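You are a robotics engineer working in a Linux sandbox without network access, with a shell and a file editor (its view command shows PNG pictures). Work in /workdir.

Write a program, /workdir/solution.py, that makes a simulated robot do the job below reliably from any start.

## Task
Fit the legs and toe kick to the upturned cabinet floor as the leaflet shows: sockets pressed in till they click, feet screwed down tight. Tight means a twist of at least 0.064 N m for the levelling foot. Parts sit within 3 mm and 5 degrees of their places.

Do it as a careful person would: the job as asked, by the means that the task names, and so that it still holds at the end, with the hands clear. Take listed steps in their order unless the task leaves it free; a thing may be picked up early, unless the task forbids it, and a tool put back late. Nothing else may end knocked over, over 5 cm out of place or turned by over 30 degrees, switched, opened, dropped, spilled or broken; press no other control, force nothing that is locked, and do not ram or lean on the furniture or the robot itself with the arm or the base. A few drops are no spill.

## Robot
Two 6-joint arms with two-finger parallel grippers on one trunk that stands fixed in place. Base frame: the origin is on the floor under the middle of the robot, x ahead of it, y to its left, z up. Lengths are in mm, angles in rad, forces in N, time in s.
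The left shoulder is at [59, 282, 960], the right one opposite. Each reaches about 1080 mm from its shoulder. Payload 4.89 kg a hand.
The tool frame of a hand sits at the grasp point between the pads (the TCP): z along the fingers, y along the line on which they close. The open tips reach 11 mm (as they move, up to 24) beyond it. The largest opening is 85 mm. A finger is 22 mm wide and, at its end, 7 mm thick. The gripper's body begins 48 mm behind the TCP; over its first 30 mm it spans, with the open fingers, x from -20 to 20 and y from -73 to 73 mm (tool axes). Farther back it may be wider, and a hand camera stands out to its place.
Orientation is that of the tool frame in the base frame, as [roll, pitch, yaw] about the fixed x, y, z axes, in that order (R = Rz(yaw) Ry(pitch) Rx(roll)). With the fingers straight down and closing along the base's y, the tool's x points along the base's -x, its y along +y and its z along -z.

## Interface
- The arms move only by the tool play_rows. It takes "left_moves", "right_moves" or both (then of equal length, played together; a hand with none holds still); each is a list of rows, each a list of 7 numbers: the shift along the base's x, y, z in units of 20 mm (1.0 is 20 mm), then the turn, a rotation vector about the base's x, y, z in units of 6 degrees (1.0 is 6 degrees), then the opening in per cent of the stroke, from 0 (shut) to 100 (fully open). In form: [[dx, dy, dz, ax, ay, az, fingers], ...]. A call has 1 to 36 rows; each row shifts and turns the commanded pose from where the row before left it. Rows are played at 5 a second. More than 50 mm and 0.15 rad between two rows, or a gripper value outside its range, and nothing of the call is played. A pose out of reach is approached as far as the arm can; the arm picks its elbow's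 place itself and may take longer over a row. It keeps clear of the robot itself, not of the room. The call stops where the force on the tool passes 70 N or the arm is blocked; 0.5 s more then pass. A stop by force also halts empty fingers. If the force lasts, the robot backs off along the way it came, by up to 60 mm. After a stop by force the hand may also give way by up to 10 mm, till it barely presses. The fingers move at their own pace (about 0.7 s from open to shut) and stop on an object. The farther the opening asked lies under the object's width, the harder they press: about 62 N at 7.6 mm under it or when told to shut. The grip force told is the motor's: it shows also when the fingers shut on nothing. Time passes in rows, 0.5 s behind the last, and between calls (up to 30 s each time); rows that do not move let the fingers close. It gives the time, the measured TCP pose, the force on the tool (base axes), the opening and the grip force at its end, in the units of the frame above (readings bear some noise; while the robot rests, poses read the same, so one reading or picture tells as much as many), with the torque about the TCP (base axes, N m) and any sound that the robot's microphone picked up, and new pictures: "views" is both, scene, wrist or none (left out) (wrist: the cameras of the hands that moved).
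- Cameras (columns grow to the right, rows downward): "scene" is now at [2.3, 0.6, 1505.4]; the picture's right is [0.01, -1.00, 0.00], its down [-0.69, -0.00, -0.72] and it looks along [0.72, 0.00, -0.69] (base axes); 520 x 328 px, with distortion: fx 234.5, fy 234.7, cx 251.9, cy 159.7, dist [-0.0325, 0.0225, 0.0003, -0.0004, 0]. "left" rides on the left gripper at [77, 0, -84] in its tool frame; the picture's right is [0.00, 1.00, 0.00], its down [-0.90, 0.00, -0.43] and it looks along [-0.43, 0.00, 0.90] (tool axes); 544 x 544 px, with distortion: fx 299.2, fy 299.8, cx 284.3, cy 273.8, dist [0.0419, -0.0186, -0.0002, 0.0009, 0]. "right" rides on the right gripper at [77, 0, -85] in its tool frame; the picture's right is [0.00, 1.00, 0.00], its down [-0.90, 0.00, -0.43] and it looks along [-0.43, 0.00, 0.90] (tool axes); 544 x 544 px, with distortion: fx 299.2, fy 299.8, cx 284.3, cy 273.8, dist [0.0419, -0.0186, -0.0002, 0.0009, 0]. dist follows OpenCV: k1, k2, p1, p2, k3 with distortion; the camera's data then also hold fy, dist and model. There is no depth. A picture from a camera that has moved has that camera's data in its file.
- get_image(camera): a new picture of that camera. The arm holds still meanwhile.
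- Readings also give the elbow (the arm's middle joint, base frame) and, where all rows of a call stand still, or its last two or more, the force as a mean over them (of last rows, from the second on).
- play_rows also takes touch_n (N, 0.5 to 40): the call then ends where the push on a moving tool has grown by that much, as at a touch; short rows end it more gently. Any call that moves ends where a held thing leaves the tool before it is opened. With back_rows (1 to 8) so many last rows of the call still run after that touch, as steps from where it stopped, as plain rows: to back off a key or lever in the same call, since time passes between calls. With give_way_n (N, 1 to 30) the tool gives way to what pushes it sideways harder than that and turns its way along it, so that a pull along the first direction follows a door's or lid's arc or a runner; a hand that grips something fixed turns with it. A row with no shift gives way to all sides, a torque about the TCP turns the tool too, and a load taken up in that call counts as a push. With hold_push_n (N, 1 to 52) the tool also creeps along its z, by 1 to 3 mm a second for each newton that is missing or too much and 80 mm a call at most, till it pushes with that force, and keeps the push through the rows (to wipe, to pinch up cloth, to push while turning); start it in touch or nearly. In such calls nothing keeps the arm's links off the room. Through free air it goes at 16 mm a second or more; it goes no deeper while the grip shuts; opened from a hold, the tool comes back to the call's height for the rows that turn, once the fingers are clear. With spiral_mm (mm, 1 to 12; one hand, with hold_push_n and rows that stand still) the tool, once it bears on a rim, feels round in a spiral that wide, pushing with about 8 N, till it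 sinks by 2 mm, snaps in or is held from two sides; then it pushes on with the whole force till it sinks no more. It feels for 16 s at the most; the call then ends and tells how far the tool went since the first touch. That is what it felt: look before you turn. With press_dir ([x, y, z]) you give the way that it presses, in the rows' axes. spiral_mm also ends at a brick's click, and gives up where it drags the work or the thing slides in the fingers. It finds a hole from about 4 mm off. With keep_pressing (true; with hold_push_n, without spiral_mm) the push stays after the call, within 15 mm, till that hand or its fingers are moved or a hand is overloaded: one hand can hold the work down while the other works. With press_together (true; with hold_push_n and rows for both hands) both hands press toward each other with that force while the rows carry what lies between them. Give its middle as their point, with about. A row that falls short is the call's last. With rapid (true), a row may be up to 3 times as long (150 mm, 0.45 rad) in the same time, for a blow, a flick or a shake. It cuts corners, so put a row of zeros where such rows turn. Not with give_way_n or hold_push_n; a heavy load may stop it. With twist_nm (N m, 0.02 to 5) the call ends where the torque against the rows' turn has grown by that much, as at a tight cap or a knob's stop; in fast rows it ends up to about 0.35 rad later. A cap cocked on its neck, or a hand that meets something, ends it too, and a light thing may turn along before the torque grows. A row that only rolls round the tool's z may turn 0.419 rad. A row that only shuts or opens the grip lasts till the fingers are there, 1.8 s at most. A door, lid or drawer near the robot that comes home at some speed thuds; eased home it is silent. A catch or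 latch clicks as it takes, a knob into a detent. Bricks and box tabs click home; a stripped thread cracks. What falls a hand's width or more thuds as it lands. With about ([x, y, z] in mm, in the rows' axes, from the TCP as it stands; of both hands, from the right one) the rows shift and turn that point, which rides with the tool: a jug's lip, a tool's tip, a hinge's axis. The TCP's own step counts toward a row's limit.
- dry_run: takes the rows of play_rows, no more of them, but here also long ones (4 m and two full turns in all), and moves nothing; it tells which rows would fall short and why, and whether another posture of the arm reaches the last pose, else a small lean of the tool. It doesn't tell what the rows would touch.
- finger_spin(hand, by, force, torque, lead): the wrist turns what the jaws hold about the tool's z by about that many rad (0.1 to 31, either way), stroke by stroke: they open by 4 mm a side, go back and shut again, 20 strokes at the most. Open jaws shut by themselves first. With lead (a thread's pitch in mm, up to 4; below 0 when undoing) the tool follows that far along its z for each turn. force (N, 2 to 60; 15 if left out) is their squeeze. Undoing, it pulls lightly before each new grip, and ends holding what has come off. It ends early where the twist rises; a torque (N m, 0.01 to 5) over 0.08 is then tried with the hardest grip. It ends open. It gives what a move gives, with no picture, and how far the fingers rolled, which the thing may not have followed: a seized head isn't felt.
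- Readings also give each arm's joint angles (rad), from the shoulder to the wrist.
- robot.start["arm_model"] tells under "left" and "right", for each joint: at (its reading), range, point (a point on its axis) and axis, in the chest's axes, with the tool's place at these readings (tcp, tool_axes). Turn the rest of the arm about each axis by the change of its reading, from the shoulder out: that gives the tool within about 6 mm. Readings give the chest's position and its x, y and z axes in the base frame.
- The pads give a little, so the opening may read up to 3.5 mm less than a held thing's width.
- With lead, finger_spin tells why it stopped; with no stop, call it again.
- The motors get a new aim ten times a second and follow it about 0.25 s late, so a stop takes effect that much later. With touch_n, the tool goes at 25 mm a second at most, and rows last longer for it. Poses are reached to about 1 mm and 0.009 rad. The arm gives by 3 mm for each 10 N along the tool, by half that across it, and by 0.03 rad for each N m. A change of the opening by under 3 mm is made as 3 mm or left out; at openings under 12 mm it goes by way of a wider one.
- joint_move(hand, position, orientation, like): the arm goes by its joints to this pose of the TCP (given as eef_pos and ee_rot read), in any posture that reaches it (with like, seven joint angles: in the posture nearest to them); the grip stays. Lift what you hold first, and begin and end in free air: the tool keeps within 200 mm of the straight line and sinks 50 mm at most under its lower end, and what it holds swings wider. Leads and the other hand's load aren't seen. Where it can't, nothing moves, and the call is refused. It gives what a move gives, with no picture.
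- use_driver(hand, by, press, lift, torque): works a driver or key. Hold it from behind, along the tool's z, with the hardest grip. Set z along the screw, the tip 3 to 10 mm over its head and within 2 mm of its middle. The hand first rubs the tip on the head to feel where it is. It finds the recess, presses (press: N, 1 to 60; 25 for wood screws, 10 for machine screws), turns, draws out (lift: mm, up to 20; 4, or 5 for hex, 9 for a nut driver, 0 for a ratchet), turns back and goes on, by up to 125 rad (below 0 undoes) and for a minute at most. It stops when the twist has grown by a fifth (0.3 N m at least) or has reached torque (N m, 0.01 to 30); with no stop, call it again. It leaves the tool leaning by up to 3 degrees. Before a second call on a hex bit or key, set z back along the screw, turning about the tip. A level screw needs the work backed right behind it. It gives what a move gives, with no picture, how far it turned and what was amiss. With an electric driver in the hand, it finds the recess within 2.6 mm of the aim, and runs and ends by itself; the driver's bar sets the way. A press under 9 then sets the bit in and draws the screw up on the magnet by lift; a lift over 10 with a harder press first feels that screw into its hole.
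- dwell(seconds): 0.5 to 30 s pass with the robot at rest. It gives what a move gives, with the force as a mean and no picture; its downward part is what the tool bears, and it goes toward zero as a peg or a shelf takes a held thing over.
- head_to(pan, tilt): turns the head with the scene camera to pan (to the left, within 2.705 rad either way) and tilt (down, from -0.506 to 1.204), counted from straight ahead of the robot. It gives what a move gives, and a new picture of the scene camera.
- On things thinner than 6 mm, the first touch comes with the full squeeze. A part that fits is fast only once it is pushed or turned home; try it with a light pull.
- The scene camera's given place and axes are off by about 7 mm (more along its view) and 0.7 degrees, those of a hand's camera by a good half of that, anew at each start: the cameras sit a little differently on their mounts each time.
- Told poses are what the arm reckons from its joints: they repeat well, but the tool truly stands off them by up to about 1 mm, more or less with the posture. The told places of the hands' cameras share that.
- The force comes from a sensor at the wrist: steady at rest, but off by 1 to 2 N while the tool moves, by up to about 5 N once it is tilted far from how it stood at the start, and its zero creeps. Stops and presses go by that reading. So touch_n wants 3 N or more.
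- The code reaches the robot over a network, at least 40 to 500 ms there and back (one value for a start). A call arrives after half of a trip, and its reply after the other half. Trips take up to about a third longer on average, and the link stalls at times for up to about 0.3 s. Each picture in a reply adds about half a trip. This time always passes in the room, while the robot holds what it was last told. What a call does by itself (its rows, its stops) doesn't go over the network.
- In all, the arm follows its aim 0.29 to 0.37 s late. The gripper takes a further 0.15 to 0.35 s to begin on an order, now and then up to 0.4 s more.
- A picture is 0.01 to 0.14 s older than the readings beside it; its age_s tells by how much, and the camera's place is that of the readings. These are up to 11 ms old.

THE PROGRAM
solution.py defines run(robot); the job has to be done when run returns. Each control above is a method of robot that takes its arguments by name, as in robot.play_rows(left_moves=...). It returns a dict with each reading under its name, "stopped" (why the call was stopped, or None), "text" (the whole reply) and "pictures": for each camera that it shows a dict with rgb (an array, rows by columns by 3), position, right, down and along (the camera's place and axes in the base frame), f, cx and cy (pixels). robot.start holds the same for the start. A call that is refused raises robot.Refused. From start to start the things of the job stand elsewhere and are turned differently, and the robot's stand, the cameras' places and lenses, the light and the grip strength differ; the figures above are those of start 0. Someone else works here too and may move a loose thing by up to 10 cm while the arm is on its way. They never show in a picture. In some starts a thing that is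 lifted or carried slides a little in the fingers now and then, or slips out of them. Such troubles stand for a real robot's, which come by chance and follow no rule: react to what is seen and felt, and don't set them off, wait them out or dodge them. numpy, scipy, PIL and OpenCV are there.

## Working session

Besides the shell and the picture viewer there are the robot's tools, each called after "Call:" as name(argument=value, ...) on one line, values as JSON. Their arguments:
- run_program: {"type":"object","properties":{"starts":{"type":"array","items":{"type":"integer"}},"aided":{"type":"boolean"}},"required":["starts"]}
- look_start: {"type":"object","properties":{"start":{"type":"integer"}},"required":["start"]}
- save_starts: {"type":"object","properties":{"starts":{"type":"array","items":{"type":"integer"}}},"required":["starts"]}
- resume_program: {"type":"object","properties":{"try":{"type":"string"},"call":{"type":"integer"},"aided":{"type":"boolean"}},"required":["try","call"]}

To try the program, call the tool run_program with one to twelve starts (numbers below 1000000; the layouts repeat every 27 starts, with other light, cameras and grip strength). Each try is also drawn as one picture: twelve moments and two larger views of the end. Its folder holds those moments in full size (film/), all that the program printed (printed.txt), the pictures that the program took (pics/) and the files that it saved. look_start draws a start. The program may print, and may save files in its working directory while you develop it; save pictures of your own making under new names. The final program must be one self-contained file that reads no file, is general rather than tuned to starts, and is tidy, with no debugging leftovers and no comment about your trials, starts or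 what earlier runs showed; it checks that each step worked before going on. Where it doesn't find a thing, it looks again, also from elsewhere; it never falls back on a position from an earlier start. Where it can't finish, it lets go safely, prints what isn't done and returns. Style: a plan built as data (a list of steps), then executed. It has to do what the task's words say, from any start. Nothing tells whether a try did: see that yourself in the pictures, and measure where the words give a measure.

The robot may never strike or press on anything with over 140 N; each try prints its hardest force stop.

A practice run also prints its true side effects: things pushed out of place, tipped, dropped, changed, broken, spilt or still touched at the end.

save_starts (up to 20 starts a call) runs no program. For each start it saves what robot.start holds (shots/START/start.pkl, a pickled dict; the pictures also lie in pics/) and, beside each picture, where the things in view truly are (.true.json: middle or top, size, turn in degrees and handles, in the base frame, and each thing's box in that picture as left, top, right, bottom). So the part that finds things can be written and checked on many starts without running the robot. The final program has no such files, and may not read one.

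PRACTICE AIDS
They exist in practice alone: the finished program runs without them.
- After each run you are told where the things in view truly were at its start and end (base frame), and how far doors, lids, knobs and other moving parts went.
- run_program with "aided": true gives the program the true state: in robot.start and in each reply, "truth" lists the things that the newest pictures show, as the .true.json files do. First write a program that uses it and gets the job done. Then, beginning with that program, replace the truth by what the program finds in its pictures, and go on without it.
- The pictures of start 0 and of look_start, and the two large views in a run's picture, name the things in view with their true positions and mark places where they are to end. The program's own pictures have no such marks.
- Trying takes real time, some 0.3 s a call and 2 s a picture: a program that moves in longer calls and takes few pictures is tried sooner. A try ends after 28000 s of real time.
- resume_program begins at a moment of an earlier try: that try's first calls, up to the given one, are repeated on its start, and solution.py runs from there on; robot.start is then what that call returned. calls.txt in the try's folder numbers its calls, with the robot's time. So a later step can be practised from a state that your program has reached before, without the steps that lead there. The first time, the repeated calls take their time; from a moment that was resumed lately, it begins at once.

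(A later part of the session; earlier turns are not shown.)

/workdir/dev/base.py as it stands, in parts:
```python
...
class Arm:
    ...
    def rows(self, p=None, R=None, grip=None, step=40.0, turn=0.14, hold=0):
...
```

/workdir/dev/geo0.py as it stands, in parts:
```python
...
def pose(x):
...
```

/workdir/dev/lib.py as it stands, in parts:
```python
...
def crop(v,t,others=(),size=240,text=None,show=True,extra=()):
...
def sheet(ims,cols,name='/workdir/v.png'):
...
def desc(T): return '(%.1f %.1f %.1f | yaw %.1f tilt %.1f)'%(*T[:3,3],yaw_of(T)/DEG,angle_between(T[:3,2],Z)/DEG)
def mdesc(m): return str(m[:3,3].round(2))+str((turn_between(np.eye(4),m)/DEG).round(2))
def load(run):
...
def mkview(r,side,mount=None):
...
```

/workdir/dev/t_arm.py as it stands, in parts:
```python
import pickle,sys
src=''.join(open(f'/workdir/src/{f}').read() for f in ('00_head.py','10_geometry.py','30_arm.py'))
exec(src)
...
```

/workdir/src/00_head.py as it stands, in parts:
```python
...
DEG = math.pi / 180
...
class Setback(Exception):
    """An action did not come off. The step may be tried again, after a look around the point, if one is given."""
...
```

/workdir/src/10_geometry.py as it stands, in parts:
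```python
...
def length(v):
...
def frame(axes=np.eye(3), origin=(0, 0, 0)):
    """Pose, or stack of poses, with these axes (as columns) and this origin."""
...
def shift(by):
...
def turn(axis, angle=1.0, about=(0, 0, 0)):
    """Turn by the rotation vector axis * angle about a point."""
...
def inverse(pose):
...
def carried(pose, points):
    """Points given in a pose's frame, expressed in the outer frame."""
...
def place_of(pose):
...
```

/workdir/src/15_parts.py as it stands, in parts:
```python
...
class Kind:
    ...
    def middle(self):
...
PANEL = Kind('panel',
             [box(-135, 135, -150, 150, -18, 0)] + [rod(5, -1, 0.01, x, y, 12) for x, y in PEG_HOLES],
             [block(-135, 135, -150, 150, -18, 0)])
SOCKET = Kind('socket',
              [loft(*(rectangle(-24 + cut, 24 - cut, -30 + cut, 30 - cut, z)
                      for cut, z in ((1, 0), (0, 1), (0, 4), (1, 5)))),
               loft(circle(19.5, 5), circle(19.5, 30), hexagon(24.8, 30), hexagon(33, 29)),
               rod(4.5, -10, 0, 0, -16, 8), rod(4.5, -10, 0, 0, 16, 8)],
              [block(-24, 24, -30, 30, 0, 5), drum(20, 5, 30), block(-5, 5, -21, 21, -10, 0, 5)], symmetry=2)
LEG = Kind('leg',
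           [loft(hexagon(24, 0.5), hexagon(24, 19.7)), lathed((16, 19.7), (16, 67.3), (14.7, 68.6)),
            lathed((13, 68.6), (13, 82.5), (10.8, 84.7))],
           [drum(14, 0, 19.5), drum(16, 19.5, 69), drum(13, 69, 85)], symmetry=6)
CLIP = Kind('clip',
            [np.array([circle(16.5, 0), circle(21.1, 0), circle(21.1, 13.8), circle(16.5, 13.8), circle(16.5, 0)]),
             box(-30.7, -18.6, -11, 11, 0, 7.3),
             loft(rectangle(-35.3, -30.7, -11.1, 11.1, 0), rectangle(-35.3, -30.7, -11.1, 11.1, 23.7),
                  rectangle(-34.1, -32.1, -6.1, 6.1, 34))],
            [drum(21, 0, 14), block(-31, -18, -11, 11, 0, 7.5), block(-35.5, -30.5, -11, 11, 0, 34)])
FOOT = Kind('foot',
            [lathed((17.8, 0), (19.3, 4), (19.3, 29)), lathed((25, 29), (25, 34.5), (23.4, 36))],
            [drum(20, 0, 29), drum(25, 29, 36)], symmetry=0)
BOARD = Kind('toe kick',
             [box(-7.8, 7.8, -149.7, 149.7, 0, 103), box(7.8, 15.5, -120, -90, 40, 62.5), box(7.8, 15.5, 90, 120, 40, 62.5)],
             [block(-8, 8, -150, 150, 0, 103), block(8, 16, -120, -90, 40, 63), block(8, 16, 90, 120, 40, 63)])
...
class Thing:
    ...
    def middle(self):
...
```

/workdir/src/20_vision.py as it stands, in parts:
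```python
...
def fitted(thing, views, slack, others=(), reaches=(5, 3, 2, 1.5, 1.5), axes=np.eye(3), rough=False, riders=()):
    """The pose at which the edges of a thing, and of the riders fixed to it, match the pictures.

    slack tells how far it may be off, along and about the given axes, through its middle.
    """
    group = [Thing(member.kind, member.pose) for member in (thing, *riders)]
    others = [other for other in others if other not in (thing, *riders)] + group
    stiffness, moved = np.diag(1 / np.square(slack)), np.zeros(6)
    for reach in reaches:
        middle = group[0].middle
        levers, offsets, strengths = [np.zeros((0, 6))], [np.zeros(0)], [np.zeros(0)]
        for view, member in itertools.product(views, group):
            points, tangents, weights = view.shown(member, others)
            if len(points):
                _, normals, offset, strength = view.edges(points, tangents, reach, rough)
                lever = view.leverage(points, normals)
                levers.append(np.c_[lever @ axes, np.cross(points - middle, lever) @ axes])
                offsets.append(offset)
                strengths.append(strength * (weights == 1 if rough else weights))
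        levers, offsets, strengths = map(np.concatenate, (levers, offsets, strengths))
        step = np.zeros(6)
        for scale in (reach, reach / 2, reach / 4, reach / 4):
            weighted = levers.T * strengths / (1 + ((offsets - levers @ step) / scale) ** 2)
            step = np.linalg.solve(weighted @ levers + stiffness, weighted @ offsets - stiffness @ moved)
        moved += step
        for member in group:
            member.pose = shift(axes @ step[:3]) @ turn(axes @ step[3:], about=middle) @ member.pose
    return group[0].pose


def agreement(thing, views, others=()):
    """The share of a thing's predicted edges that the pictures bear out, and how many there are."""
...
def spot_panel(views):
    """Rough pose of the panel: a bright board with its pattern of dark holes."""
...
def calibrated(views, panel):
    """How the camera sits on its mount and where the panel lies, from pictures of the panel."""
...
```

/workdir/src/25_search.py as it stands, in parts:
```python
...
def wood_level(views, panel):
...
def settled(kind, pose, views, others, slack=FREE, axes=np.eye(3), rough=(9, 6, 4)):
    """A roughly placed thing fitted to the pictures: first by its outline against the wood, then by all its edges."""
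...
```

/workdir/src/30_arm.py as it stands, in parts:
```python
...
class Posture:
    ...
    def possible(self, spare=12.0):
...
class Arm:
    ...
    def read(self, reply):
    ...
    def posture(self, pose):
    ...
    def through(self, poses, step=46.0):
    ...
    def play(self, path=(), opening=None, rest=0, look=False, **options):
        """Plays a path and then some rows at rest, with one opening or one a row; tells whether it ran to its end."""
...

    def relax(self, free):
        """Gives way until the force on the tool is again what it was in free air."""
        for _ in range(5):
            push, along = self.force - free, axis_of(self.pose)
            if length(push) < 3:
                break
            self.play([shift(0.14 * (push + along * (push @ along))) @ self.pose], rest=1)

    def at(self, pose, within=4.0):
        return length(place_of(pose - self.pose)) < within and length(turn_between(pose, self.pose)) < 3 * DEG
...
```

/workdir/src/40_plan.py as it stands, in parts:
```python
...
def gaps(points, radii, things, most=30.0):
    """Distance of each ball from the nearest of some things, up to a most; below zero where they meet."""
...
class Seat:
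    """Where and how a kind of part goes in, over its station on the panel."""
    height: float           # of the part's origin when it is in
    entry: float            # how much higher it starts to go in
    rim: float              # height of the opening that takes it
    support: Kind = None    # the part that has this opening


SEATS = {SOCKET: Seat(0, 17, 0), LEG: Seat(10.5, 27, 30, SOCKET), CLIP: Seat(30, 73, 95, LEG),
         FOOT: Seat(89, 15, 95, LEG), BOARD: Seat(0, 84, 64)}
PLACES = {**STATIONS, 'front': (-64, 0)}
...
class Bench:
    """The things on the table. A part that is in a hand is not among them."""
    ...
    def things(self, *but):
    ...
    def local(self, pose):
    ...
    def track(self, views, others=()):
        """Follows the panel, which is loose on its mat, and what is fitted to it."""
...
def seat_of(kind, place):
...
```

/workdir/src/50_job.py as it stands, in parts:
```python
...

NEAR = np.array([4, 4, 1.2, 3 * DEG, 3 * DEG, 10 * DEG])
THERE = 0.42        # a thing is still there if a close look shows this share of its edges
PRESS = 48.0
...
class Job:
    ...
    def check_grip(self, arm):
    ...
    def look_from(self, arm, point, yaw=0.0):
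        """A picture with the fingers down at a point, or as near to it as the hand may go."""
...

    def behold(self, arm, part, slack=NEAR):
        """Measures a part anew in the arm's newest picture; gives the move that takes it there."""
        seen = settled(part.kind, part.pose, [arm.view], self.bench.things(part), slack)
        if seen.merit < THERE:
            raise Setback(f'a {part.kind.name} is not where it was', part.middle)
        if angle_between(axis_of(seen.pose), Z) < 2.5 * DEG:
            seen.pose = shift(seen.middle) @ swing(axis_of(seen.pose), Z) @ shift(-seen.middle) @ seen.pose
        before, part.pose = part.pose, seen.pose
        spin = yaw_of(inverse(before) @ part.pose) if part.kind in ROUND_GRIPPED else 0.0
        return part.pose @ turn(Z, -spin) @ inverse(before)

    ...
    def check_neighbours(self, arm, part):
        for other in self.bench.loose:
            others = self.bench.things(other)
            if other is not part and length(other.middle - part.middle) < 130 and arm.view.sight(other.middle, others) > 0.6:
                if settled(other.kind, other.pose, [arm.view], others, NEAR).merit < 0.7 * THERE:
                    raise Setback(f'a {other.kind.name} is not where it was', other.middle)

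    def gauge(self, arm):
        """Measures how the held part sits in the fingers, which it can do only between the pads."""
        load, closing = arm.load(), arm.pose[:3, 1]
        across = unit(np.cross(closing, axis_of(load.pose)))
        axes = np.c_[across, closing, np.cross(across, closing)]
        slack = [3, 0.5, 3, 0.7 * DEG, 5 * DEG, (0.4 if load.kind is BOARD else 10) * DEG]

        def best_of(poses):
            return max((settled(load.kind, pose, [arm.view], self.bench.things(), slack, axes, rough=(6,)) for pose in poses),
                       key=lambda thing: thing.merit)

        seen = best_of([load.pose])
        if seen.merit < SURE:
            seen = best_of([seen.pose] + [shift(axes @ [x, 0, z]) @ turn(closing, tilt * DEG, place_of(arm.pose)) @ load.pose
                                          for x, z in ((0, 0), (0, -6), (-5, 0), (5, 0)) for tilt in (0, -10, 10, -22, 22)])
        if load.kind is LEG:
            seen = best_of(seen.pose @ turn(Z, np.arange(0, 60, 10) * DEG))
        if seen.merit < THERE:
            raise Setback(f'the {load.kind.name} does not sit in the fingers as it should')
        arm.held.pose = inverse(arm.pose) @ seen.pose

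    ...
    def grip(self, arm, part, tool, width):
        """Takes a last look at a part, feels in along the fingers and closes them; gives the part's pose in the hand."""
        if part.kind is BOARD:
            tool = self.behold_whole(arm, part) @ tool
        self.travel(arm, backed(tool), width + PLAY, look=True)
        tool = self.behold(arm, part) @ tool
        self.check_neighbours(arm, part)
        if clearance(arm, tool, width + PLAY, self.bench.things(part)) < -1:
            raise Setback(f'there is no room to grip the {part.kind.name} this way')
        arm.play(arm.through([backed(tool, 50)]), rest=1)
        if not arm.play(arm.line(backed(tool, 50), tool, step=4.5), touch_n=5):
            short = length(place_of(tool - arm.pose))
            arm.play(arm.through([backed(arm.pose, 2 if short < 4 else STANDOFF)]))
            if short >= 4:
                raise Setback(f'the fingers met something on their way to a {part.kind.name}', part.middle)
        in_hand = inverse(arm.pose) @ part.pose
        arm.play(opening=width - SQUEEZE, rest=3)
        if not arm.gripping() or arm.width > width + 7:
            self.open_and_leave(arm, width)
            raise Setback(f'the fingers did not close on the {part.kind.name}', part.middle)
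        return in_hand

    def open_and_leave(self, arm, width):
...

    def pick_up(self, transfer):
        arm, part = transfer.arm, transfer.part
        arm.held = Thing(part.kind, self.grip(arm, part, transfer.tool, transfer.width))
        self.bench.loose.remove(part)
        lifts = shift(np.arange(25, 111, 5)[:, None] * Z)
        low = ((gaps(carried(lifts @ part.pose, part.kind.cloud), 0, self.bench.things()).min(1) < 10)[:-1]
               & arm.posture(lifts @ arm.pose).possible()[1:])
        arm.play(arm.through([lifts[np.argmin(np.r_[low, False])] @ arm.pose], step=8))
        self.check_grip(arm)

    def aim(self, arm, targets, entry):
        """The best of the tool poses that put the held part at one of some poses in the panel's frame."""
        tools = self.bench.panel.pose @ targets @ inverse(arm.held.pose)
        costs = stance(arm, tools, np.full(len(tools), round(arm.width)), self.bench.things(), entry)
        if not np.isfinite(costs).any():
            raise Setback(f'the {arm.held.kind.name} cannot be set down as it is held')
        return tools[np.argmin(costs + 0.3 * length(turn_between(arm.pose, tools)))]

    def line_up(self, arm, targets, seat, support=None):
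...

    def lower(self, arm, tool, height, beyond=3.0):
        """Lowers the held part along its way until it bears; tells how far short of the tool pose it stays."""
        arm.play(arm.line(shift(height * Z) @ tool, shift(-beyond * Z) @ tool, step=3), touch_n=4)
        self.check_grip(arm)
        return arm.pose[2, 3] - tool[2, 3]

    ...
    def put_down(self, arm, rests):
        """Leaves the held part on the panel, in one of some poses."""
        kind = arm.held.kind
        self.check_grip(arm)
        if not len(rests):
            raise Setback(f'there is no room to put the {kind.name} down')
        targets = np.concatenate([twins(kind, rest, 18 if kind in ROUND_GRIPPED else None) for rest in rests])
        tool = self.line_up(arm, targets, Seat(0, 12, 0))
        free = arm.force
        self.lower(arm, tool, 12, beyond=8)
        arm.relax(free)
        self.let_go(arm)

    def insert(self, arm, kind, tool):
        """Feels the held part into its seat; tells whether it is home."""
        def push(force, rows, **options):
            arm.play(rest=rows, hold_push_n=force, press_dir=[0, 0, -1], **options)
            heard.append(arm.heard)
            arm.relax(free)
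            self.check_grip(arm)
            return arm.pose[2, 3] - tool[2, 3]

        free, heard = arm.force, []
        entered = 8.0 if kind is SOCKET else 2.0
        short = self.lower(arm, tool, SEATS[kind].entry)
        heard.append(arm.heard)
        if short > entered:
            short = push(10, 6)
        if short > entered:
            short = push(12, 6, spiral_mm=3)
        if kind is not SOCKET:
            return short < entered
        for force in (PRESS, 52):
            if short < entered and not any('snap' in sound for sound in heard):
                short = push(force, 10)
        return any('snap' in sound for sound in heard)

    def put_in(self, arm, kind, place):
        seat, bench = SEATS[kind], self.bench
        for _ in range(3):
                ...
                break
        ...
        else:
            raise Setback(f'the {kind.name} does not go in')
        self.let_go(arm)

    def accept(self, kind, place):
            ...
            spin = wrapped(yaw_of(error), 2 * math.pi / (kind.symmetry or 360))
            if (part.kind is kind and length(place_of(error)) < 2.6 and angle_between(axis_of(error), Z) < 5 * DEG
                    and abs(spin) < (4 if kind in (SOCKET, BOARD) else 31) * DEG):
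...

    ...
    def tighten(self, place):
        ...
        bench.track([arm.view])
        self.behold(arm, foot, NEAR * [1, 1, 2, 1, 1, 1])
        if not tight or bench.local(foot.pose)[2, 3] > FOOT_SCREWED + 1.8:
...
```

```bash
cd /workdir; head -75 runs/011_start0/trace.txt | cut -c1-200
```

```text
[0 0] == find the panel with the right camera
[5 23] == look over the right side
[11 38] == find the panel with the left camera
[16 61] == look over the left side
[22 77] == list the parts
[22 77] == press in the rear right socket
[22 77]   pick right socket (709.6 204.0 760.3 y-0.0 t0.4) lean 10 w 36.0 cost 1.7 
[24 116]   behold socket [ 0.7  1.1 -1.9] [ 0.4 -0.1 -0.1] merit 0.69 local (-113.8 226.0 -9.6 y-0.1 t0.0)
[28 125]   lifted w 36.0
[29 130]   gauge [ 0.7  0.5 -2.2] [-0.3  0.3 -0.1] merit 0.66
[29 130]   track [-0.6  1.  -0.1] [-0.   0.   0.1] merit 0.80 n 74
[30 132]   lined up lean 10 part (95.0 -105.0 0.0 y-0.0 t0.0)
[31 134]   lower short 5.7 F [ 0.9  0.  -1.5] stopped in row 7 (ri 
[32 137]     play 0 {'hold_push_n': 48.0, 'press_dir': [0, 0, -1]} z 799.2 F [-9.2 -2.2 48.1] Tz 0.02 w 36.0  snap
[37 143]   insert True [-0.2 -0.1 -2.1] [ 0.1 -0.5 -0.2]
[39 147]   track [-0.9  0.3 -0.3] [ 0.   0.  -0.3] merit 0.87 n 90
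[39 147]   behold socket [ 1.   0.1 -1.3] [-0.1  0.5 -0.1] merit 0.66 local (97.3 -104.9 -3.0 y0.0 t0.0)
[39 147]   pick right socket (919.6 -124.8 764.5 y-0.2 t0.0) lean 10 w 36.0 cost 2.0 
[40 149]   behold socket [-0.4 -0.2  0.4] [-0.  0. -0.] merit 0.65 local (97.0 -105.1 -2.6 y-0.0 t0.0)
[44 157]   lifted w 36.0
[45 159]   gauge [ 0.4 -0.2 -1.6] [-0.3 -2.8 -0.2] merit 0.66
[45 159]   track [-0.2  1.2  0.4] [-0.  -0.   0.2] merit 0.04 n 74
[46 161]   lined up lean 7 part (95.0 -105.0 0.0 y0.0 t0.0)
[47 164]   lower short 0.8 F [-0.7  2.   1.4] stopped in row 8 (ri 
[48 166]     play 0 {'hold_push_n': 48.0, 'press_dir': [0, 0, -1]} z 799.2 F [-7.2 -3.1 41.1] Tz -0.23 w 36.0  
[54 175]     play 0 {'hold_push_n': 52, 'press_dir': [0, 0, -1]} z 799.2 F [-10.8  -3.5  47.4] Tz -0.29 w 36.0  
[59 181]   insert False [-4.   0.1 -2.3] [-0.3 -0.3 -0.1]
[61 185]   gauge [ 1.2  0.4 -0.5] [-0.2 -4.3  0.1] merit 0.63
[61 185]   track [ 0.3 -0.9 -0. ] [ 0.   0.  -0.2] merit 0.14 n 76
[62 187]   lined up lean 3 part (95.0 -105.0 0.0 y-0.0 t0.0)
[63 189]   lower short 8.0 F [0.4 0.4 1. ] stopped in row 7 (ri 
[64 192]     play 0 {'hold_push_n': 48.0, 'press_dir': [0, 0, -1]} z 809.6 F [-9.6 -2.5 47.5] Tz -0.05 w 36.0  
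[70 200]     play 0 {'hold_push_n': 52, 'press_dir': [0, 0, -1]} z 809.3 F [-12.9  -3.6  53.3] Tz -0.09 w 36.0  
[75 206]   insert False [0.  0.3 7.3] [-0.1 -0.4 -0.2]
[77 210]   gauge [-0.6 -0.1  1.1] [0.3 2.4 0.1] merit 0.65
[77 210]   track [ 5.3 -5.8 -0. ] [-0.   0.  -0.7] merit 0.84 n 79
[78 212]   lined up lean 5 part (95.0 -105.0 0.0 y0.0 t0.0)
[79 214]   lower short 5.5 F [ 0.   0.1 -0.9] stopped in row 7 (ri 
[80 216]     play 0 {'hold_push_n': 48.0, 'press_dir': [0, 0, -1]} z 799.1 F [-9.8 -2.3 46.9] Tz -0.04 w 36.0  snap
[85 222]   insert True [ 0.   0.1 -2.2] [-0.2 -0.6 -0.2]
[87 226]   track [-1.1  0.2 -0.3] [ 0.   0.  -0.2] merit 0.86 n 91
[87 226]   behold socket [ 0.2  0.1 -1.3] [ 0.3  0.6 -0. ] merit 0.64 local (97.0 -104.8 -3.1 y0.0 t0.0)
[87 226]   pick right socket (921.9 -131.6 764.5 y-1.0 t0.0) lean 10 w 36.0 cost 2.0 
[88 229]   behold socket [0.1 0.1 0. ] [ 0.  -0.   0.2] merit 0.66 local (97.0 -104.7 -3.1 y0.2 t0.0)
[92 237]   lifted w 36.0
[93 240]   gauge [ 0.6 -0.1 -0.6] [-0.5 -5.9 -0.1] merit 0.64
[93 240]   track [0.9 2.5 0.3] [ 0.  -0.  -0.6] merit 0.03 n 73
[94 241]   lined up lean 4 part (95.0 -105.0 0.0 y0.0 t0.0)
[95 244]   lower short -0.2 F [-1.9  0.3  2.4] stopped in row 8 (ri 
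[96 246]     play 0 {'hold_push_n': 48.0, 'press_dir': [0, 0, -1]} z 799.2 F [-9.7 -1.1 42.1] Tz -0.20 w 36.0  
[102 255]     play 0 {'hold_push_n': 52, 'press_dir': [0, 0, -1]} z 799.3 F [-13.9  -1.9  47. ] Tz -0.21 w 36.0  
[107 261]   insert False [-3.6 -0.2 -1.4] [ 0.5  0.6 -0.1]
[109 265]   gauge [-0.2  0.1 -0.1] [-0.4 -0.8 -0.2] merit 0.66
[109 265]   track [1.5 1.5 0. ] [-0.  -0.  -0.5] merit 0.04 n 78
[110 267]   lined up lean 3 part (95.0 -105.0 -0.0 y-0.0 t0.0)
[111 269]   lower short 2.9 F [-1.4  1.5  1.6] stopped in row 8 (ri 
[112 272]     play 0 {'hold_push_n': 48.0, 'press_dir': [0, 0, -1]} z 799.2 F [-15.   -4.6  43.4] Tz 0.22 w 36.0  
[118 281]     play 0 {'hold_push_n': 52, 'press_dir': [0, 0, -1]} z 799.1 F [-15.5  -5.3  47.3] Tz 0.00 w 36.0  
[123 288]   insert False [-5.  -0.7 -1.7] [-0.5 -0.5 -0.3]
[125 292]   gauge [ 2.9 -0.1 -1.9] [-1.4 -9.5 -0.3] merit 0.65
[125 292]   track [0.5 2.3 0. ] [-0.  -0.  -0.4] merit 0.05 n 125
[126 298]   lined up lean 7 part (95.0 -105.0 0.0 y180.0 t0.0)
[127 299]   lower short 19.0 F [-0.5  0.6 -0.5] stopped in row 4 (ri 
[128 301]     play 0 {'hold_push_n': 10, 'press_dir': [0, 0, -1]} z 819.6 F [ 0.9 -0.2  9.2] Tz 0.01 w 36.0  
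[131 320]     play 0 {'hold_push_n': 12, 'press_dir': [0, 0, -1], 'spiral_mm': 3} z 818.5 F [-1.4  1.9  7.3] Tz -0.02 w 36.0  
[132 322]   insert False [ 3.2  1.9 15.8] [ 0.4 -0.3 -2.1]
[133 323]   RECOVER the socket does not go in
[134 326]   gauge [0.5 0.2 0.7] [-0.8  1.2 -0. ] merit 0.63
[134 326]   track [ 0.4 -0.2 -0. ] [ 0.   0.  -0.7] merit 0.08 n 61
[135 328]   lined up lean 6 part (-90.0 -0.0 10.0 y120.0 t0.0)
[136 330]   lower short 2.0 F [ 0.1 -0.6 -0.1] stopped in row 7 (ri 
[138 334]   track [ 2.9 -2.4 -0. ] [-0.  -0.  -1.5] merit 0.09 n 128
[138 334]   !! behold Setback a socket is not where it was 
[138 334]   RECOVER a socket is not where it was
[138 334]   look_around [740. -14. 790.]
```

View /workdir/runs/011_start0/film.png

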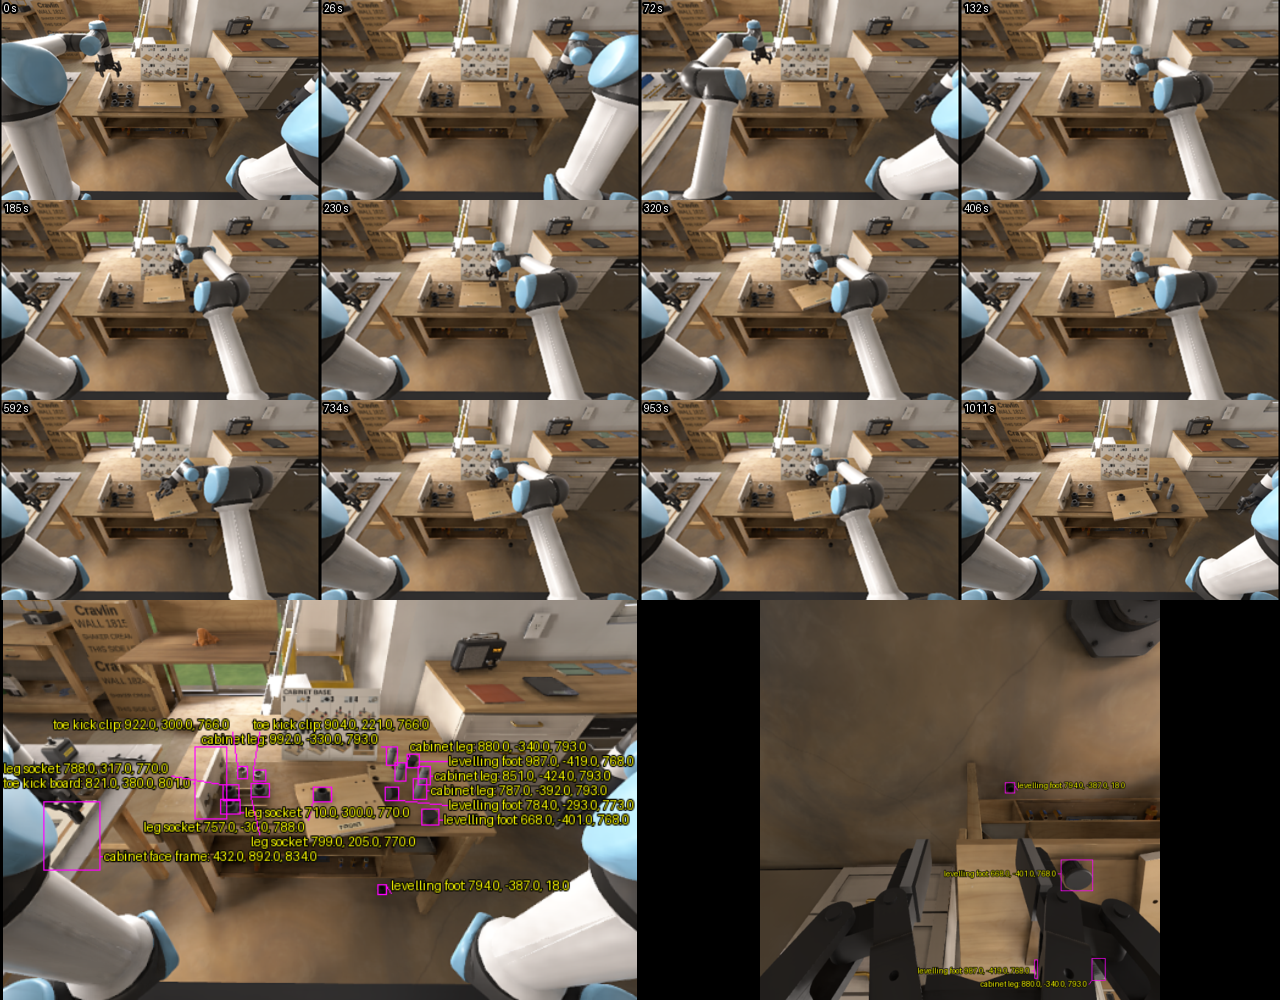

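```bash
cd /workdir; cat >> dev/lib.py <<'EOF'
def calib_of(run):
    """mount, wood and panel per arm from a run of the real program (first attempt)"""
    L=load(run); out={}
    for side in ('right','left'):
        R=[r for n,a,r in L[1:] if side in r['pictures']][:4]
        V=[mkview(r,side) for r in R]; m,p=calibrated(V,spot_panel(V[:1])); out[side]=(m,wood_level(V,Thing(PANEL,p)),p)
    def view(i):
        r=L[i][2]; side=[s for s in ('left','right') if s in r['pictures']][0]
        v=mkview(r,side,out[side][0]); v.arm.wood=out[side][1]; return v
    return L,out,view
EOF
cat > dev/u1.py <<'EOF'
exec(open('/workdir/dev/lib.py').read())
L,C,view=calib_of('011_start0')
for s in C: print(s,mdesc(C[s][0]),desc(C[s][2]))
print([t for t in L[39][2]['truth'] if 'socket' in t['name'] or 'panel' in t['name']])
v=view(39); P=Thing(PANEL,C['right'][2]); S=Thing(SOCKET,P.pose@seat_of(SOCKET,'rear right'))
P.pose=fitted(P,[v],[4,4,.01,.001,.001,.03],[S],(10,7,4,2.5,1.5)); print(desc(P.pose)); S.pose=P.pose@seat_of(SOCKET,'rear right')
S2=settled(SOCKET,S.pose,[v],[],NEAR); print(desc(S.pose),desc(S2.pose),S2.merit,agreement(S,[v]))
v2=view(24); S3=settled(SOCKET,shift([709.6,204,760]),[v2],[],NEAR*[1,1,.01,.01,.01,1]); print(desc(S3.pose),S3.merit)
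sheet([crop(v,S,size=620),crop(v,S,size=620,show=False),crop(v2,S3,size=620),crop(v2,S3,size=620,show=False)],2)
EOF
python dev/u1.py
```

```text
right [-3.25 -4.58 -4.95][0.21 0.33 0.61] (823.5 -19.8 768.0 | yaw 0.1 tilt 0.0)
left [-0.66 -0.99  1.5 ][0.07 0.23 0.14] (824.0 -20.9 768.0 | yaw -0.0 tilt 0.0)
[{'name': 'leg socket', 'centre': [918.0, -125.0, 778.0], 'size': [60.0, 48.0, 40.0], 'yaw': -90.0, 'tilt': 0, 'foot_top_z': [758.0, 798.0]}, {'name': 'leg socket', 'centre': [710.0, 300.0, 770.0], 'size': [60.0, 48.0, 40.0], 'yaw': -90.0, 'tilt': 0, 'foot_top_z': [750.0, 790.0]}, {'name': 'leg socket', 'centre': [800.0, 205.0, 770.0], 'size': [60.0, 48.0, 40.0], 'yaw': -90.0, 'tilt': 0, 'foot_top_z': [750.0, 790.0]}, {'name': 'leg socket', 'centre': [789.0, 317.0, 770.0], 'size': [60.0, 48.0, 40.0], 'yaw': -157.0, 'tilt': 0, 'foot_top_z': [750.0, 790.0]}]
(822.3 -19.6 768.0 | yaw -0.1 tilt 0.0)
(917.1 -124.7 767.9 | yaw -0.1 tilt 0.0) (919.1 -124.8 764.7 | yaw -0.1 tilt 0.9) 0.7088908995581764 (np.float64(0.5998067584600888), np.float64(295.5))
(709.2 204.9 760.0 | yaw -0.0 tilt 0.0) 0.6510314859275302
```

View /workdir/v.png

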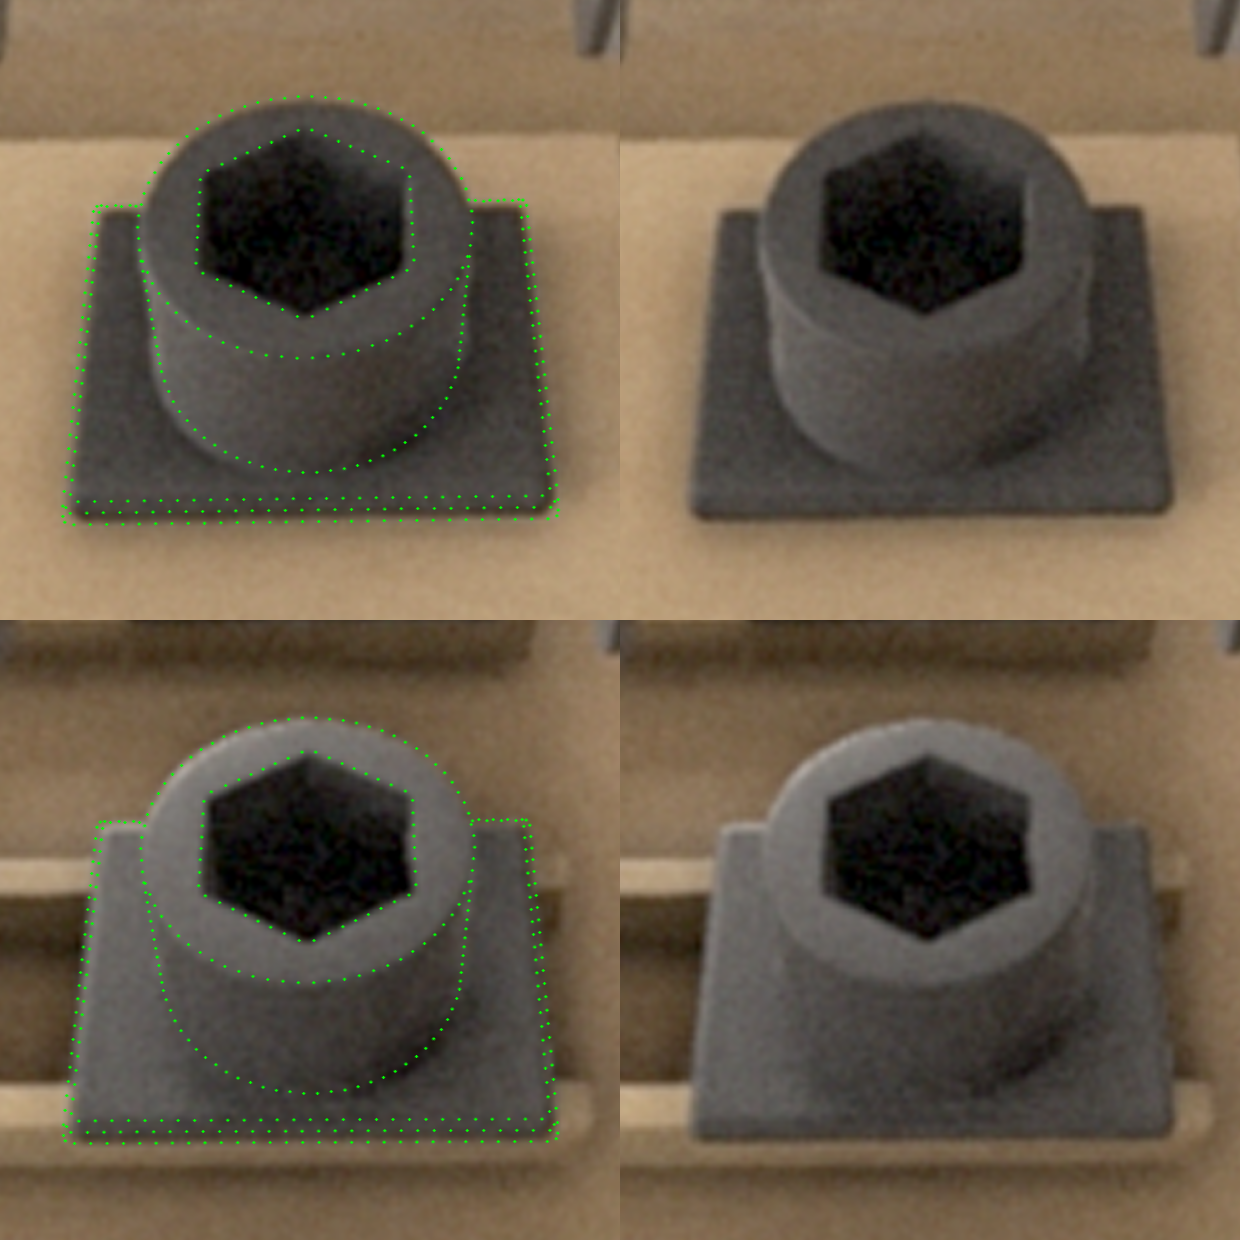

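```bash
cd /workdir; cat > dev/calls.py <<'EOF'
exec(open('/workdir/dev/lib.py').read())
L=load(sys.argv[1])
for i in range(int(sys.argv[2]),min(int(sys.argv[3])+1,len(L))):
    n,a,r=L[i]; s='left' if 'left_moves' in a else 'right'; rows=np.array(a[s+'_moves'])
    print(i,'%.1f'%r['clock'],s[0],len(rows),(rows[:,:3].sum(0)*20).round(1),'rot',(rows[:,3:6].sum(0)*6).round(0),'o%.0f'%(rows[-1,6]*.85),{k:v for k,v in a.items() if 'moves' not in k and k!='press_dir'} or '',np.array(r[s+'_eef_pos']),'F',np.array(r[s+'_force']),'Tz %.2f'%r[s+'_torque'][2],'w',r[s+'_grip_width'],(r['stopped'] or '')[:int(sys.argv[4]) if len(sys.argv)>4 else 30],r.get('heard') or '')
EOF
python dev/calls.py 011_start0 23 39; for s in 7 5; do echo; sed -n 6,22p runs/011_start$s/trace.txt | cut -c1-170; done
```

```text
23 110.1 l 13 [-274.2  370.5   50. ] rot [ 0. -0.  0.] o85  [ 439.6  599.6 1009.5] F [ 0.7 -0.6  0.1] Tz 0.02 w 85.2  
24 115.5 r 23 [ 255.1  804.6 -148.8] rot [  1. -10.   0.] o48 {'views': 'wrist'} [694.7 203.9 862. ] F [-0.3  0.   0.8] Tz 0.01 w 48.4  
25 117.2 r 3 [  4.7   1.2 -22.4] rot [ 0.  0. -0.] o48  [699.6 204.8 839.9] F [-0.4  0.4  0.8] Tz 0.02 w 48.4  
26 120.6 r 13 [  8.5   0.3 -49.5] rot [ 0. -0.  0.] o48 {'touch_n': 5} [708.  205.4 789.8] F [-0.1  0.8  0.7] Tz 0.00 w 48.4  
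27 123.3 r 3 [0. 0. 0.] rot [0. 0. 0.] o27  [708.1 205.8 792.2] F [-0.7  1.3  4.5] Tz -0.01 w 36.0  
28 125.1 r 5 [ 0.  0. 25.] rot [0. 0. 0.] o27  [707.8 205.4 814.2] F [-0.2  1.   0.3] Tz -0.02 w 36.0  
29 130.4 r 21 [ 268.8 -391.1   17.2] rot [-0.  0.  0.] o27 {'views': 'wrist'} [ 976.5 -186.5  832.1] F [-0.7  0.3  0.7] Tz 0.01 w 36.0  
30 132.1 r 4 [-61.2  61.4 -13.6] rot [ 1. -0.  0.] o27  [ 914.7 -124.4  818.4] F [0.1 0.8 0.8] Tz -0.01 w 36.0  
31 134.2 r 8 [  0.6  -0.7 -19.9] rot [ 0. -0. -0.] o27 {'touch_n': 4} [ 916.5 -125.5  807.2] F [ 1.   0.8 -0.7] Tz 0.02 w 36.0 stopped in row 7 (right hand): 
32 137.0 r 10 [0. 0. 0.] rot [0. 0. 0.] o27 {'hold_push_n': 48.0} [ 916.6 -124.7  799.2] F [-9.2 -2.2 48.1] Tz 0.02 w 36.0  snap
33 138.2 r 2 [-2.6 -0.4 13.2] rot [0. 0. 0.] o27  [ 916.5 -124.7  799.1] F [ 3.1  2.2 22.7] Tz 0.14 w 36.0  
34 139.4 r 2 [-0.1  0.2  5.9] rot [0. 0. 0.] o27  [ 916.3 -124.8  799.1] F [ 5.   3.8 15.7] Tz -0.02 w 36.0  
35 140.6 r 2 [0.3 0.4 4. ] rot [0. 0. 0.] o27  [ 915.2 -125.2  799.3] F [6.4 1.1 8.6] Tz -0.10 w 36.0  
36 141.8 r 2 [0.7 0.  2. ] rot [0. 0. 0.] o27  [ 915.1 -125.2  799.3] F [0.8 1.2 6.3] Tz -0.15 w 36.0  
37 143.0 r 2 [-0.   0.1  1.5] rot [0. 0. 0.] o27  [ 915.1 -125.2  799.4] F [0.6 1.4 4.1] Tz -0.06 w 36.0  
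38 144.4 r 1 [0. 0. 0.] rot [0. 0. 0.] o48  [ 914.  -125.2  797. ] F [0.4 0.4 1.1] Tz 0.01 w 47.6  
39 146.6 r 7 [-12.4  -0.3  68.9] rot [-0. -0.  0.] o48 {'views': 'wrist'} [ 901.7 -125.1  866. ] F [-0.2  0.3  0.1] Tz -0.01 w 47.6  

[22 78] == press in the rear right socket
[22 78]   pick right socket (674.8 169.5 759.7 y123.7 t0.3) lean 0 w 36.0 cost 1.6 
[24 118]   behold socket [-0.5 -2.  -0.2] [ 0.3  0.  -0. ] merit 0.67 local (-99.8 236.0 -8.6 y123.6 t0.0)
[28 127]   lifted w 38.9
[29 131]   gauge [-0.5  0.8 -1. ] [-0.1  0.7 -0.2] merit 0.59
[29 131]   track [-0.2 -2.4 -0.2] [ 0.   0.  -0.3] merit 0.77 n 54
[30 133]   lined up lean 1 part (95.0 -105.0 0.0 y180.0 t0.0)
[31 135]   lower short 6.6 F [ 0.5 -0.6  0.5] stopped in row 6 (ri 
[32 138]     play 0 {'hold_push_n': 48.0, 'press_dir': [0, 0, -1]} z 795.8 F [-13.6  -4.4  48.2] Tz 0.07 w 38.9  snap
[37 144]   insert True [ 0.   0.8 -2.9] [ 0.  -0.1 -0.1]
[39 148]   track [-0.3 -0.3 -0.1] [-0.  -0.  -0.1] merit 0.91 n 141
[39 148]   behold socket [-0.2 -0.2  0.5] [-0.   0.1  0.1] merit 0.63 local (95.3 -104.0 -2.3 y-179.9 t0.0)
[39 148]   accepted
[39 148] == press in the rear left socket
[39 148]   pick left socket (769.3 163.3 759.5 y134.6 t1.3) lean 9 w 36.0 cost 1.5 
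[41 158]   behold socket [ 1.3  0.  -1. ] [ 0.3 -1.3 -0.7] merit 0.58 local (-4.5 234.5 -9.2 y134.2 t0.0)
[45 166]   lifted w 38.9

[22 82] == press in the rear right socket
[22 82]   pick right socket (711.4 153.5 759.9 y0.1 t0.5) lean 10 w 36.0 cost 1.6 
[24 121]   !! behold Setback a socket is not where it was 
[24 121]   RECOVER a socket is not where it was
[24 121]   look_around [711. 154. 770.]
[29 138]   track [0.1 0.2 0.1] [-0.  -0.1  0. ] merit 0.94 n 826
[29 138]   loose [('toe kick', [826.0, 330.0, 801.0], np.float64(0.82)), ('socket', [801.0, 154.0, 770.0], np.float64(0.73)), ('socket', [816.0, 239.0, 770.0], np.float64
[29 138]   pick right socket (719.4 124.4 759.9 y0.1 t0.5) lean 10 w 36.0 cost 1.6 
[31 153]   behold socket [-0.3  1.9 -0.8] [ 0.3 -0.4 -0.3] merit 0.66 local (-106.4 197.4 -8.8 y-0.2 t0.1)
[35 162]   lifted w 38.8
[36 167]   gauge [ 0.6  0.2 -0.3] [-0.1  0.3  0.4] merit 0.56
[36 167]   track [-0.6  1.  -0.2] [0.  0.1 0.1] merit 0.83 n 62
[37 169]   lined up lean 11 part (95.0 -105.0 0.0 y-0.0 t0.0)
[38 171]   lower short 6.2 F [-0.2  0.8 -0.7] stopped in row 7 (ri 
[39 174]     play 0 {'hold_push_n': 48.0, 'press_dir': [0, 0, -1]} z 798.9 F [-10.1  -0.1  47.9] Tz -0.25 w 38.8  snap
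[44 181]   insert True [ 0.4  0.1 -1.1] [-0.4 -0.4  0. ]
[46 186]   track [-0.3  0.2 -0.4] [-0.   0.  -0.1] merit 0.85 n 74
```

```bash
cd /workdir; python dev/calls.py 011_start0 43 45; python - <<'EOF'
import re
def sub(f,a,b,n=1):
    s=open(f).read(); assert s.count(a)>=1,(f,a); open(f,'w').write(s.replace(a,b) if n==0 else s.replace(a,b,n))
f='src/20_vision.py'
sub(f,'''    slack tells how far it may be off, along and about the given axes, through its middle.
    """''','''    slack tells how far it may be off, along and about the given axes, through its middle. Blur makes a thing
    look a little smaller or larger, so its apparent size is fitted too and says little about its distance.
    """''')
sub(f,"stiffness, moved = np.diag(1 / np.square(slack)), np.zeros(6)","stiffness, moved = np.diag(1 / np.square([*slack, 0.5 / thing.kind.size])), np.zeros(7)")
sub(f,"[np.zeros((0, 6))]","[np.zeros((0, 7))]")
sub(f,"np.cross(points - middle, lever) @ axes])","np.cross(points - middle, lever) @ axes, ((points - middle) * lever).sum(1)])")
sub(f,"step = np.zeros(6)","step = np.zeros(7)")
sub(f,"moved += step","moved[:6] += step[:6]")
sub(f,"turn(axes @ step[3:], about=middle)","turn(axes @ step[3:6], about=middle)")
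EOF
sed -n '/^def fitted/,/return group/p' src/20_vision.py
```

```text
43 155.5 r 3 [0. 0. 0.] rot [0. 0. 0.] o27  [ 917.  -125.1  797.5] F [ 0.5 -1.   2.4] Tz -0.01 w 38.8  
44 157.3 r 5 [ 0.  0. 25.] rot [0. 0. 0.] o27  [ 916.8 -124.5  821.7] F [-1.1  1.5 -6.8] Tz 0.08 w 36.0  
45 159.4 r 6 [ 58.3 -60.4   9.7] rot [ 0.  0. -0.] o27 {'views': 'wrist'} [ 975.6 -185.7  831.9] F [ 1.  -0.2 -6.6] Tz -0.07 w 36.0  
def fitted(thing, views, slack, others=(), reaches=(5, 3, 2, 1.5, 1.5), axes=np.eye(3), rough=False, riders=()):
    """The pose at which the edges of a thing, and of the riders fixed to it, match the pictures.

    slack tells how far it may be off, along and about the given axes, through its middle. Blur makes a thing
    look a little smaller or larger, so its apparent size is fitted too and says little about its distance.
    """
    group = [Thing(member.kind, member.pose) for member in (thing, *riders)]
    others = [other for other in others if other not in (thing, *riders)] + group
    stiffness, moved = np.diag(1 / np.square([*slack, 0.5 / thing.kind.size])), np.zeros(7)
    for reach in reaches:
        middle = group[0].middle
        levers, offsets, strengths = [np.zeros((0, 7))], [np.zeros(0)], [np.zeros(0)]
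        for view, member in itertools.product(views, group):
            points, tangents, weights = view.shown(member, others)
            if len(points):
                _, normals, offset, strength = view.edges(points, tangents, reach, rough)
                lever = view.leverage(points, normals)
                levers.append(np.c_[lever @ axes, np.cross(points - middle, lever) @ axes, ((points - middle) * lever).sum(1)])
                offsets.append(offset)
                strengths.append(strength * (weights == 1 if rough else weights))
        levers, offsets, strengths = map(np.concatenate, (levers, offsets, strengths))
        step = np.zeros(7)
        for scale in (reach, reach / 2, reach / 4, reach / 4):
            weighted = levers.T * strengths / (1 + ((offsets - levers @ step) / scale) ** 2)
            step = np.linalg.solve(weighted @ levers + stiffness, weighted @ offsets - stiffness @ moved)
        moved[:6] += step[:6]
        for member in group:
            member.pose = shift(axes @ step[:3]) @ turn(axes @ step[3:6], about=middle) @ member.pose
    return group[0].pose
```

```bash
cd /workdir; cat > dev/ed.py <<'EOF'
def sub(f,a,b,n=1):
    f='/workdir/src/'+f if '/' not in f else f
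    s=open(f).read(); assert s.count(a)>=1,(f,a); assert n==0 or s.count(a)==n,(f,a,s.count(a)); open(f,'w').write(s.replace(a,b))
def redef(f,name,text,indent='    '):
    """replace a def/class (by name) with text"""
    import re
    f='/workdir/src/'+f; s=open(f).read()
    m=re.search(r'^%s(def|class) %s\b.*?(?=^\n*%s(?:def |class |@|# ---)|^\n*(?:[^ \n])|\Z)'%(indent,name,indent),s[0:],re.S|re.M) if False else None
    lines=s.split('\n'); i=[k for k,l in enumerate(lines) if re.match(r'%s(def|class) %s\b'%(indent,name),l)]; assert len(i)==1,(name,i); i=i[0]
    j=i+1
    while j<len(lines) and (not lines[j].strip() or lines[j].startswith(indent+' ')): j+=1
    while not lines[j-1].strip(): j-=1
    lines[i:j]=text.strip('\n').split('\n') if text.strip() else []
    open(f,'w').write('\n'.join(lines))
EOF
python - <<'EOF'
exec(open('/workdir/dev/ed.py').read())
redef('30_arm.py','relax','''
    def relax(self, free):
        """Rises out of a downward push until the force on the tool is again about what it was in free air."""
        for _ in range(5):
            push = self.force[2] - free[2]
            if push < 4:
                break
            self.play([shift(0.44 * push * Z) @ self.pose], rest=1)
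''')
f='50_job.py'
sub(f,'''NEAR = np.array([4, 4, 1.2, 3 * DEG, 3 * DEG, 10 * DEG])
''','''RESTING = np.array([4, 4, 0.3, 1.5 * DEG, 1.5 * DEG, 10 * DEG])     # how far off a part may be that lies loose
SEATED = np.array([0.4, 0.4, 3, 0.7 * DEG, 0.7 * DEG, 10 * DEG])     # and one that is in its seat
''')
sub(f,'slack=NEAR','slack=RESTING')
sub(f,'others, NEAR).merit','others, RESTING).merit')
sub(f,"self.behold(arm, foot, NEAR * [1, 1, 2, 1, 1, 1])","self.behold(arm, foot, SEATED)")
sub(f,"slack = [3, 0.5, 3, 0.7 * DEG","slack = [1, 0.5, 3, 0.7 * DEG")
sub(f,'''        in_hand = inverse(arm.pose) @ part.pose
''','')
sub(f,'''        return in_hand
''','''        return inverse(tool @ shift(place_of(inverse(tool) @ arm.pose) * [1, 0, 1])) @ part.pose
''')
redef(f,'pick_up','''
    def pick_up(self, transfer):
        arm, part = transfer.arm, transfer.part
        arm.held = Thing(part.kind, self.grip(arm, part, transfer.tool, transfer.width))
        self.bench.loose.remove(part)
        start, lifts = arm.pose, shift(np.arange(25, 111, 5)[:, None] * Z)
        low = ((gaps(carried(lifts @ part.pose, part.kind.cloud), 0, self.bench.things()).min(1) < 10)[:-1]
               & arm.posture(lifts @ start).possible()[1:])
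        free = arm.force
        arm.play(arm.through([shift(14 * Z) @ start], step=5), rest=1)
        self.check_grip(arm)
        if min(free[2], 0) - arm.force[2] > (9 if part.kind is BOARD else 4.5):
            arm.play(arm.through([start], step=5))
            self.let_go(arm, self.bench.local(part.pose), RESTING)
            raise Setback(f'the {part.kind.name} is held fast', part.middle)
        arm.play(arm.through([lifts[np.argmin(np.r_[low, False])] @ start], step=10))
        self.check_grip(arm)
''')
redef(f,'let_go','''
    def let_go(self, arm, local, slack):
        """Opens the hand, leaves, and checks that the part stays at a pose in the panel's frame."""
        part, arm.held = arm.load(), None
        self.bench.loose.append(part)
        self.open_and_leave(arm, arm.width)
        if part.kind is BOARD:
            self.look_from(arm, part.middle + [-70, 0, 180])
        self.bench.track([arm.view])
        part.pose = self.bench.panel.pose @ local
        self.behold(arm, part, slack)
''')
sub(f,'''        arm.relax(free)
        self.let_go(arm)
''','''        arm.relax(free)
        self.let_go(arm, self.bench.local(arm.load(tool).pose), RESTING)
''')
sub(f,'''            raise Setback(f'the {kind.name} does not go in')
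        self.let_go(arm)
''','''            raise Setback(f'the {kind.name} does not go in')
        self.let_go(arm, bench.local(arm.load(tool).pose), SEATED)
''')
sub(f,"def lower(self, arm, tool, height, beyond=3.0)","def lower(self, arm, tool, height, beyond=5.0)")
sub(f,"entered = 8.0 if kind is SOCKET else 2.0","entered = SEATS[kind].entered")
sub(f,"length(place_of(error)) < 2.6 and","length(place_of(error)) < 3.5 and")
f='40_plan.py'
sub(f,'''    rim: float              # height of the opening that takes it
''','''    rim: float              # height of the opening that takes it
    entered: float = 3.0    # it has found the opening when it bears no more than this too high
''')
sub(f,'''SEATS = {SOCKET: Seat(0, 17, 0), LEG: Seat(10.5, 27, 30, SOCKET), CLIP: Seat(30, 73, 95, LEG),
         FOOT: Seat(89, 15, 95, LEG), BOARD: Seat(0, 84, 64)}''','''SEATS = {SOCKET: Seat(0, 17, 0, 8), LEG: Seat(10.5, 27, 30, 4, SOCKET), CLIP: Seat(30, 73, 95, 4, LEG),
         FOOT: Seat(89, 15, 95, 3, LEG), BOARD: Seat(0, 84, 64)}''')
EOF
cat > dev/u2.py <<'EOF'
exec(open('/workdir/dev/lib.py').read())
for run,idx in (('011_start0',(39,87)),('011_start7',(39,)),('011_start5',(46,))):
  L,C,view=calib_of(run)
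  for i in idx:
    v=view(i); b=Bench(); b.panel=Thing(PANEL,C['right'][2]); 
    if i==87: b.panel.pose=shift([2,-6,0])@b.panel.pose
    S=Thing(SOCKET,b.panel.pose@seat_of(SOCKET,'rear right')); b.loose=[S]; b.track([v]); S.pose=b.panel.pose@seat_of(SOCKET,'rear right')
    for sl in (SEATED,RESTING):
        S2=settled(SOCKET,S.pose,[v],[],sl); print(run,i,desc(b.local(S2.pose)),'%.2f'%S2.merit)
EOF
python dev/u2.py
```

```text
011_start0 39 (95.3 -104.7 -0.7 | yaw 0.2 tilt 1.0) 0.68
011_start0 39 (94.9 -104.8 -0.2 | yaw 0.1 tilt 1.1) 0.65
011_start0 87 (95.3 -104.7 -1.0 | yaw 0.0 tilt 0.8) 0.67
011_start0 87 (94.8 -104.8 -0.2 | yaw 0.0 tilt 1.0) 0.65
011_start7 39 (94.9 -104.5 -0.9 | yaw 0.1 tilt 0.5) 0.69
011_start7 39 (94.7 -104.8 -0.1 | yaw 0.0 tilt 0.6) 0.66
011_start5 46 (95.3 -104.9 -0.7 | yaw 0.1 tilt 0.7) 0.64
011_start5 46 (94.9 -104.9 -0.2 | yaw 0.2 tilt 0.7) 0.61
```

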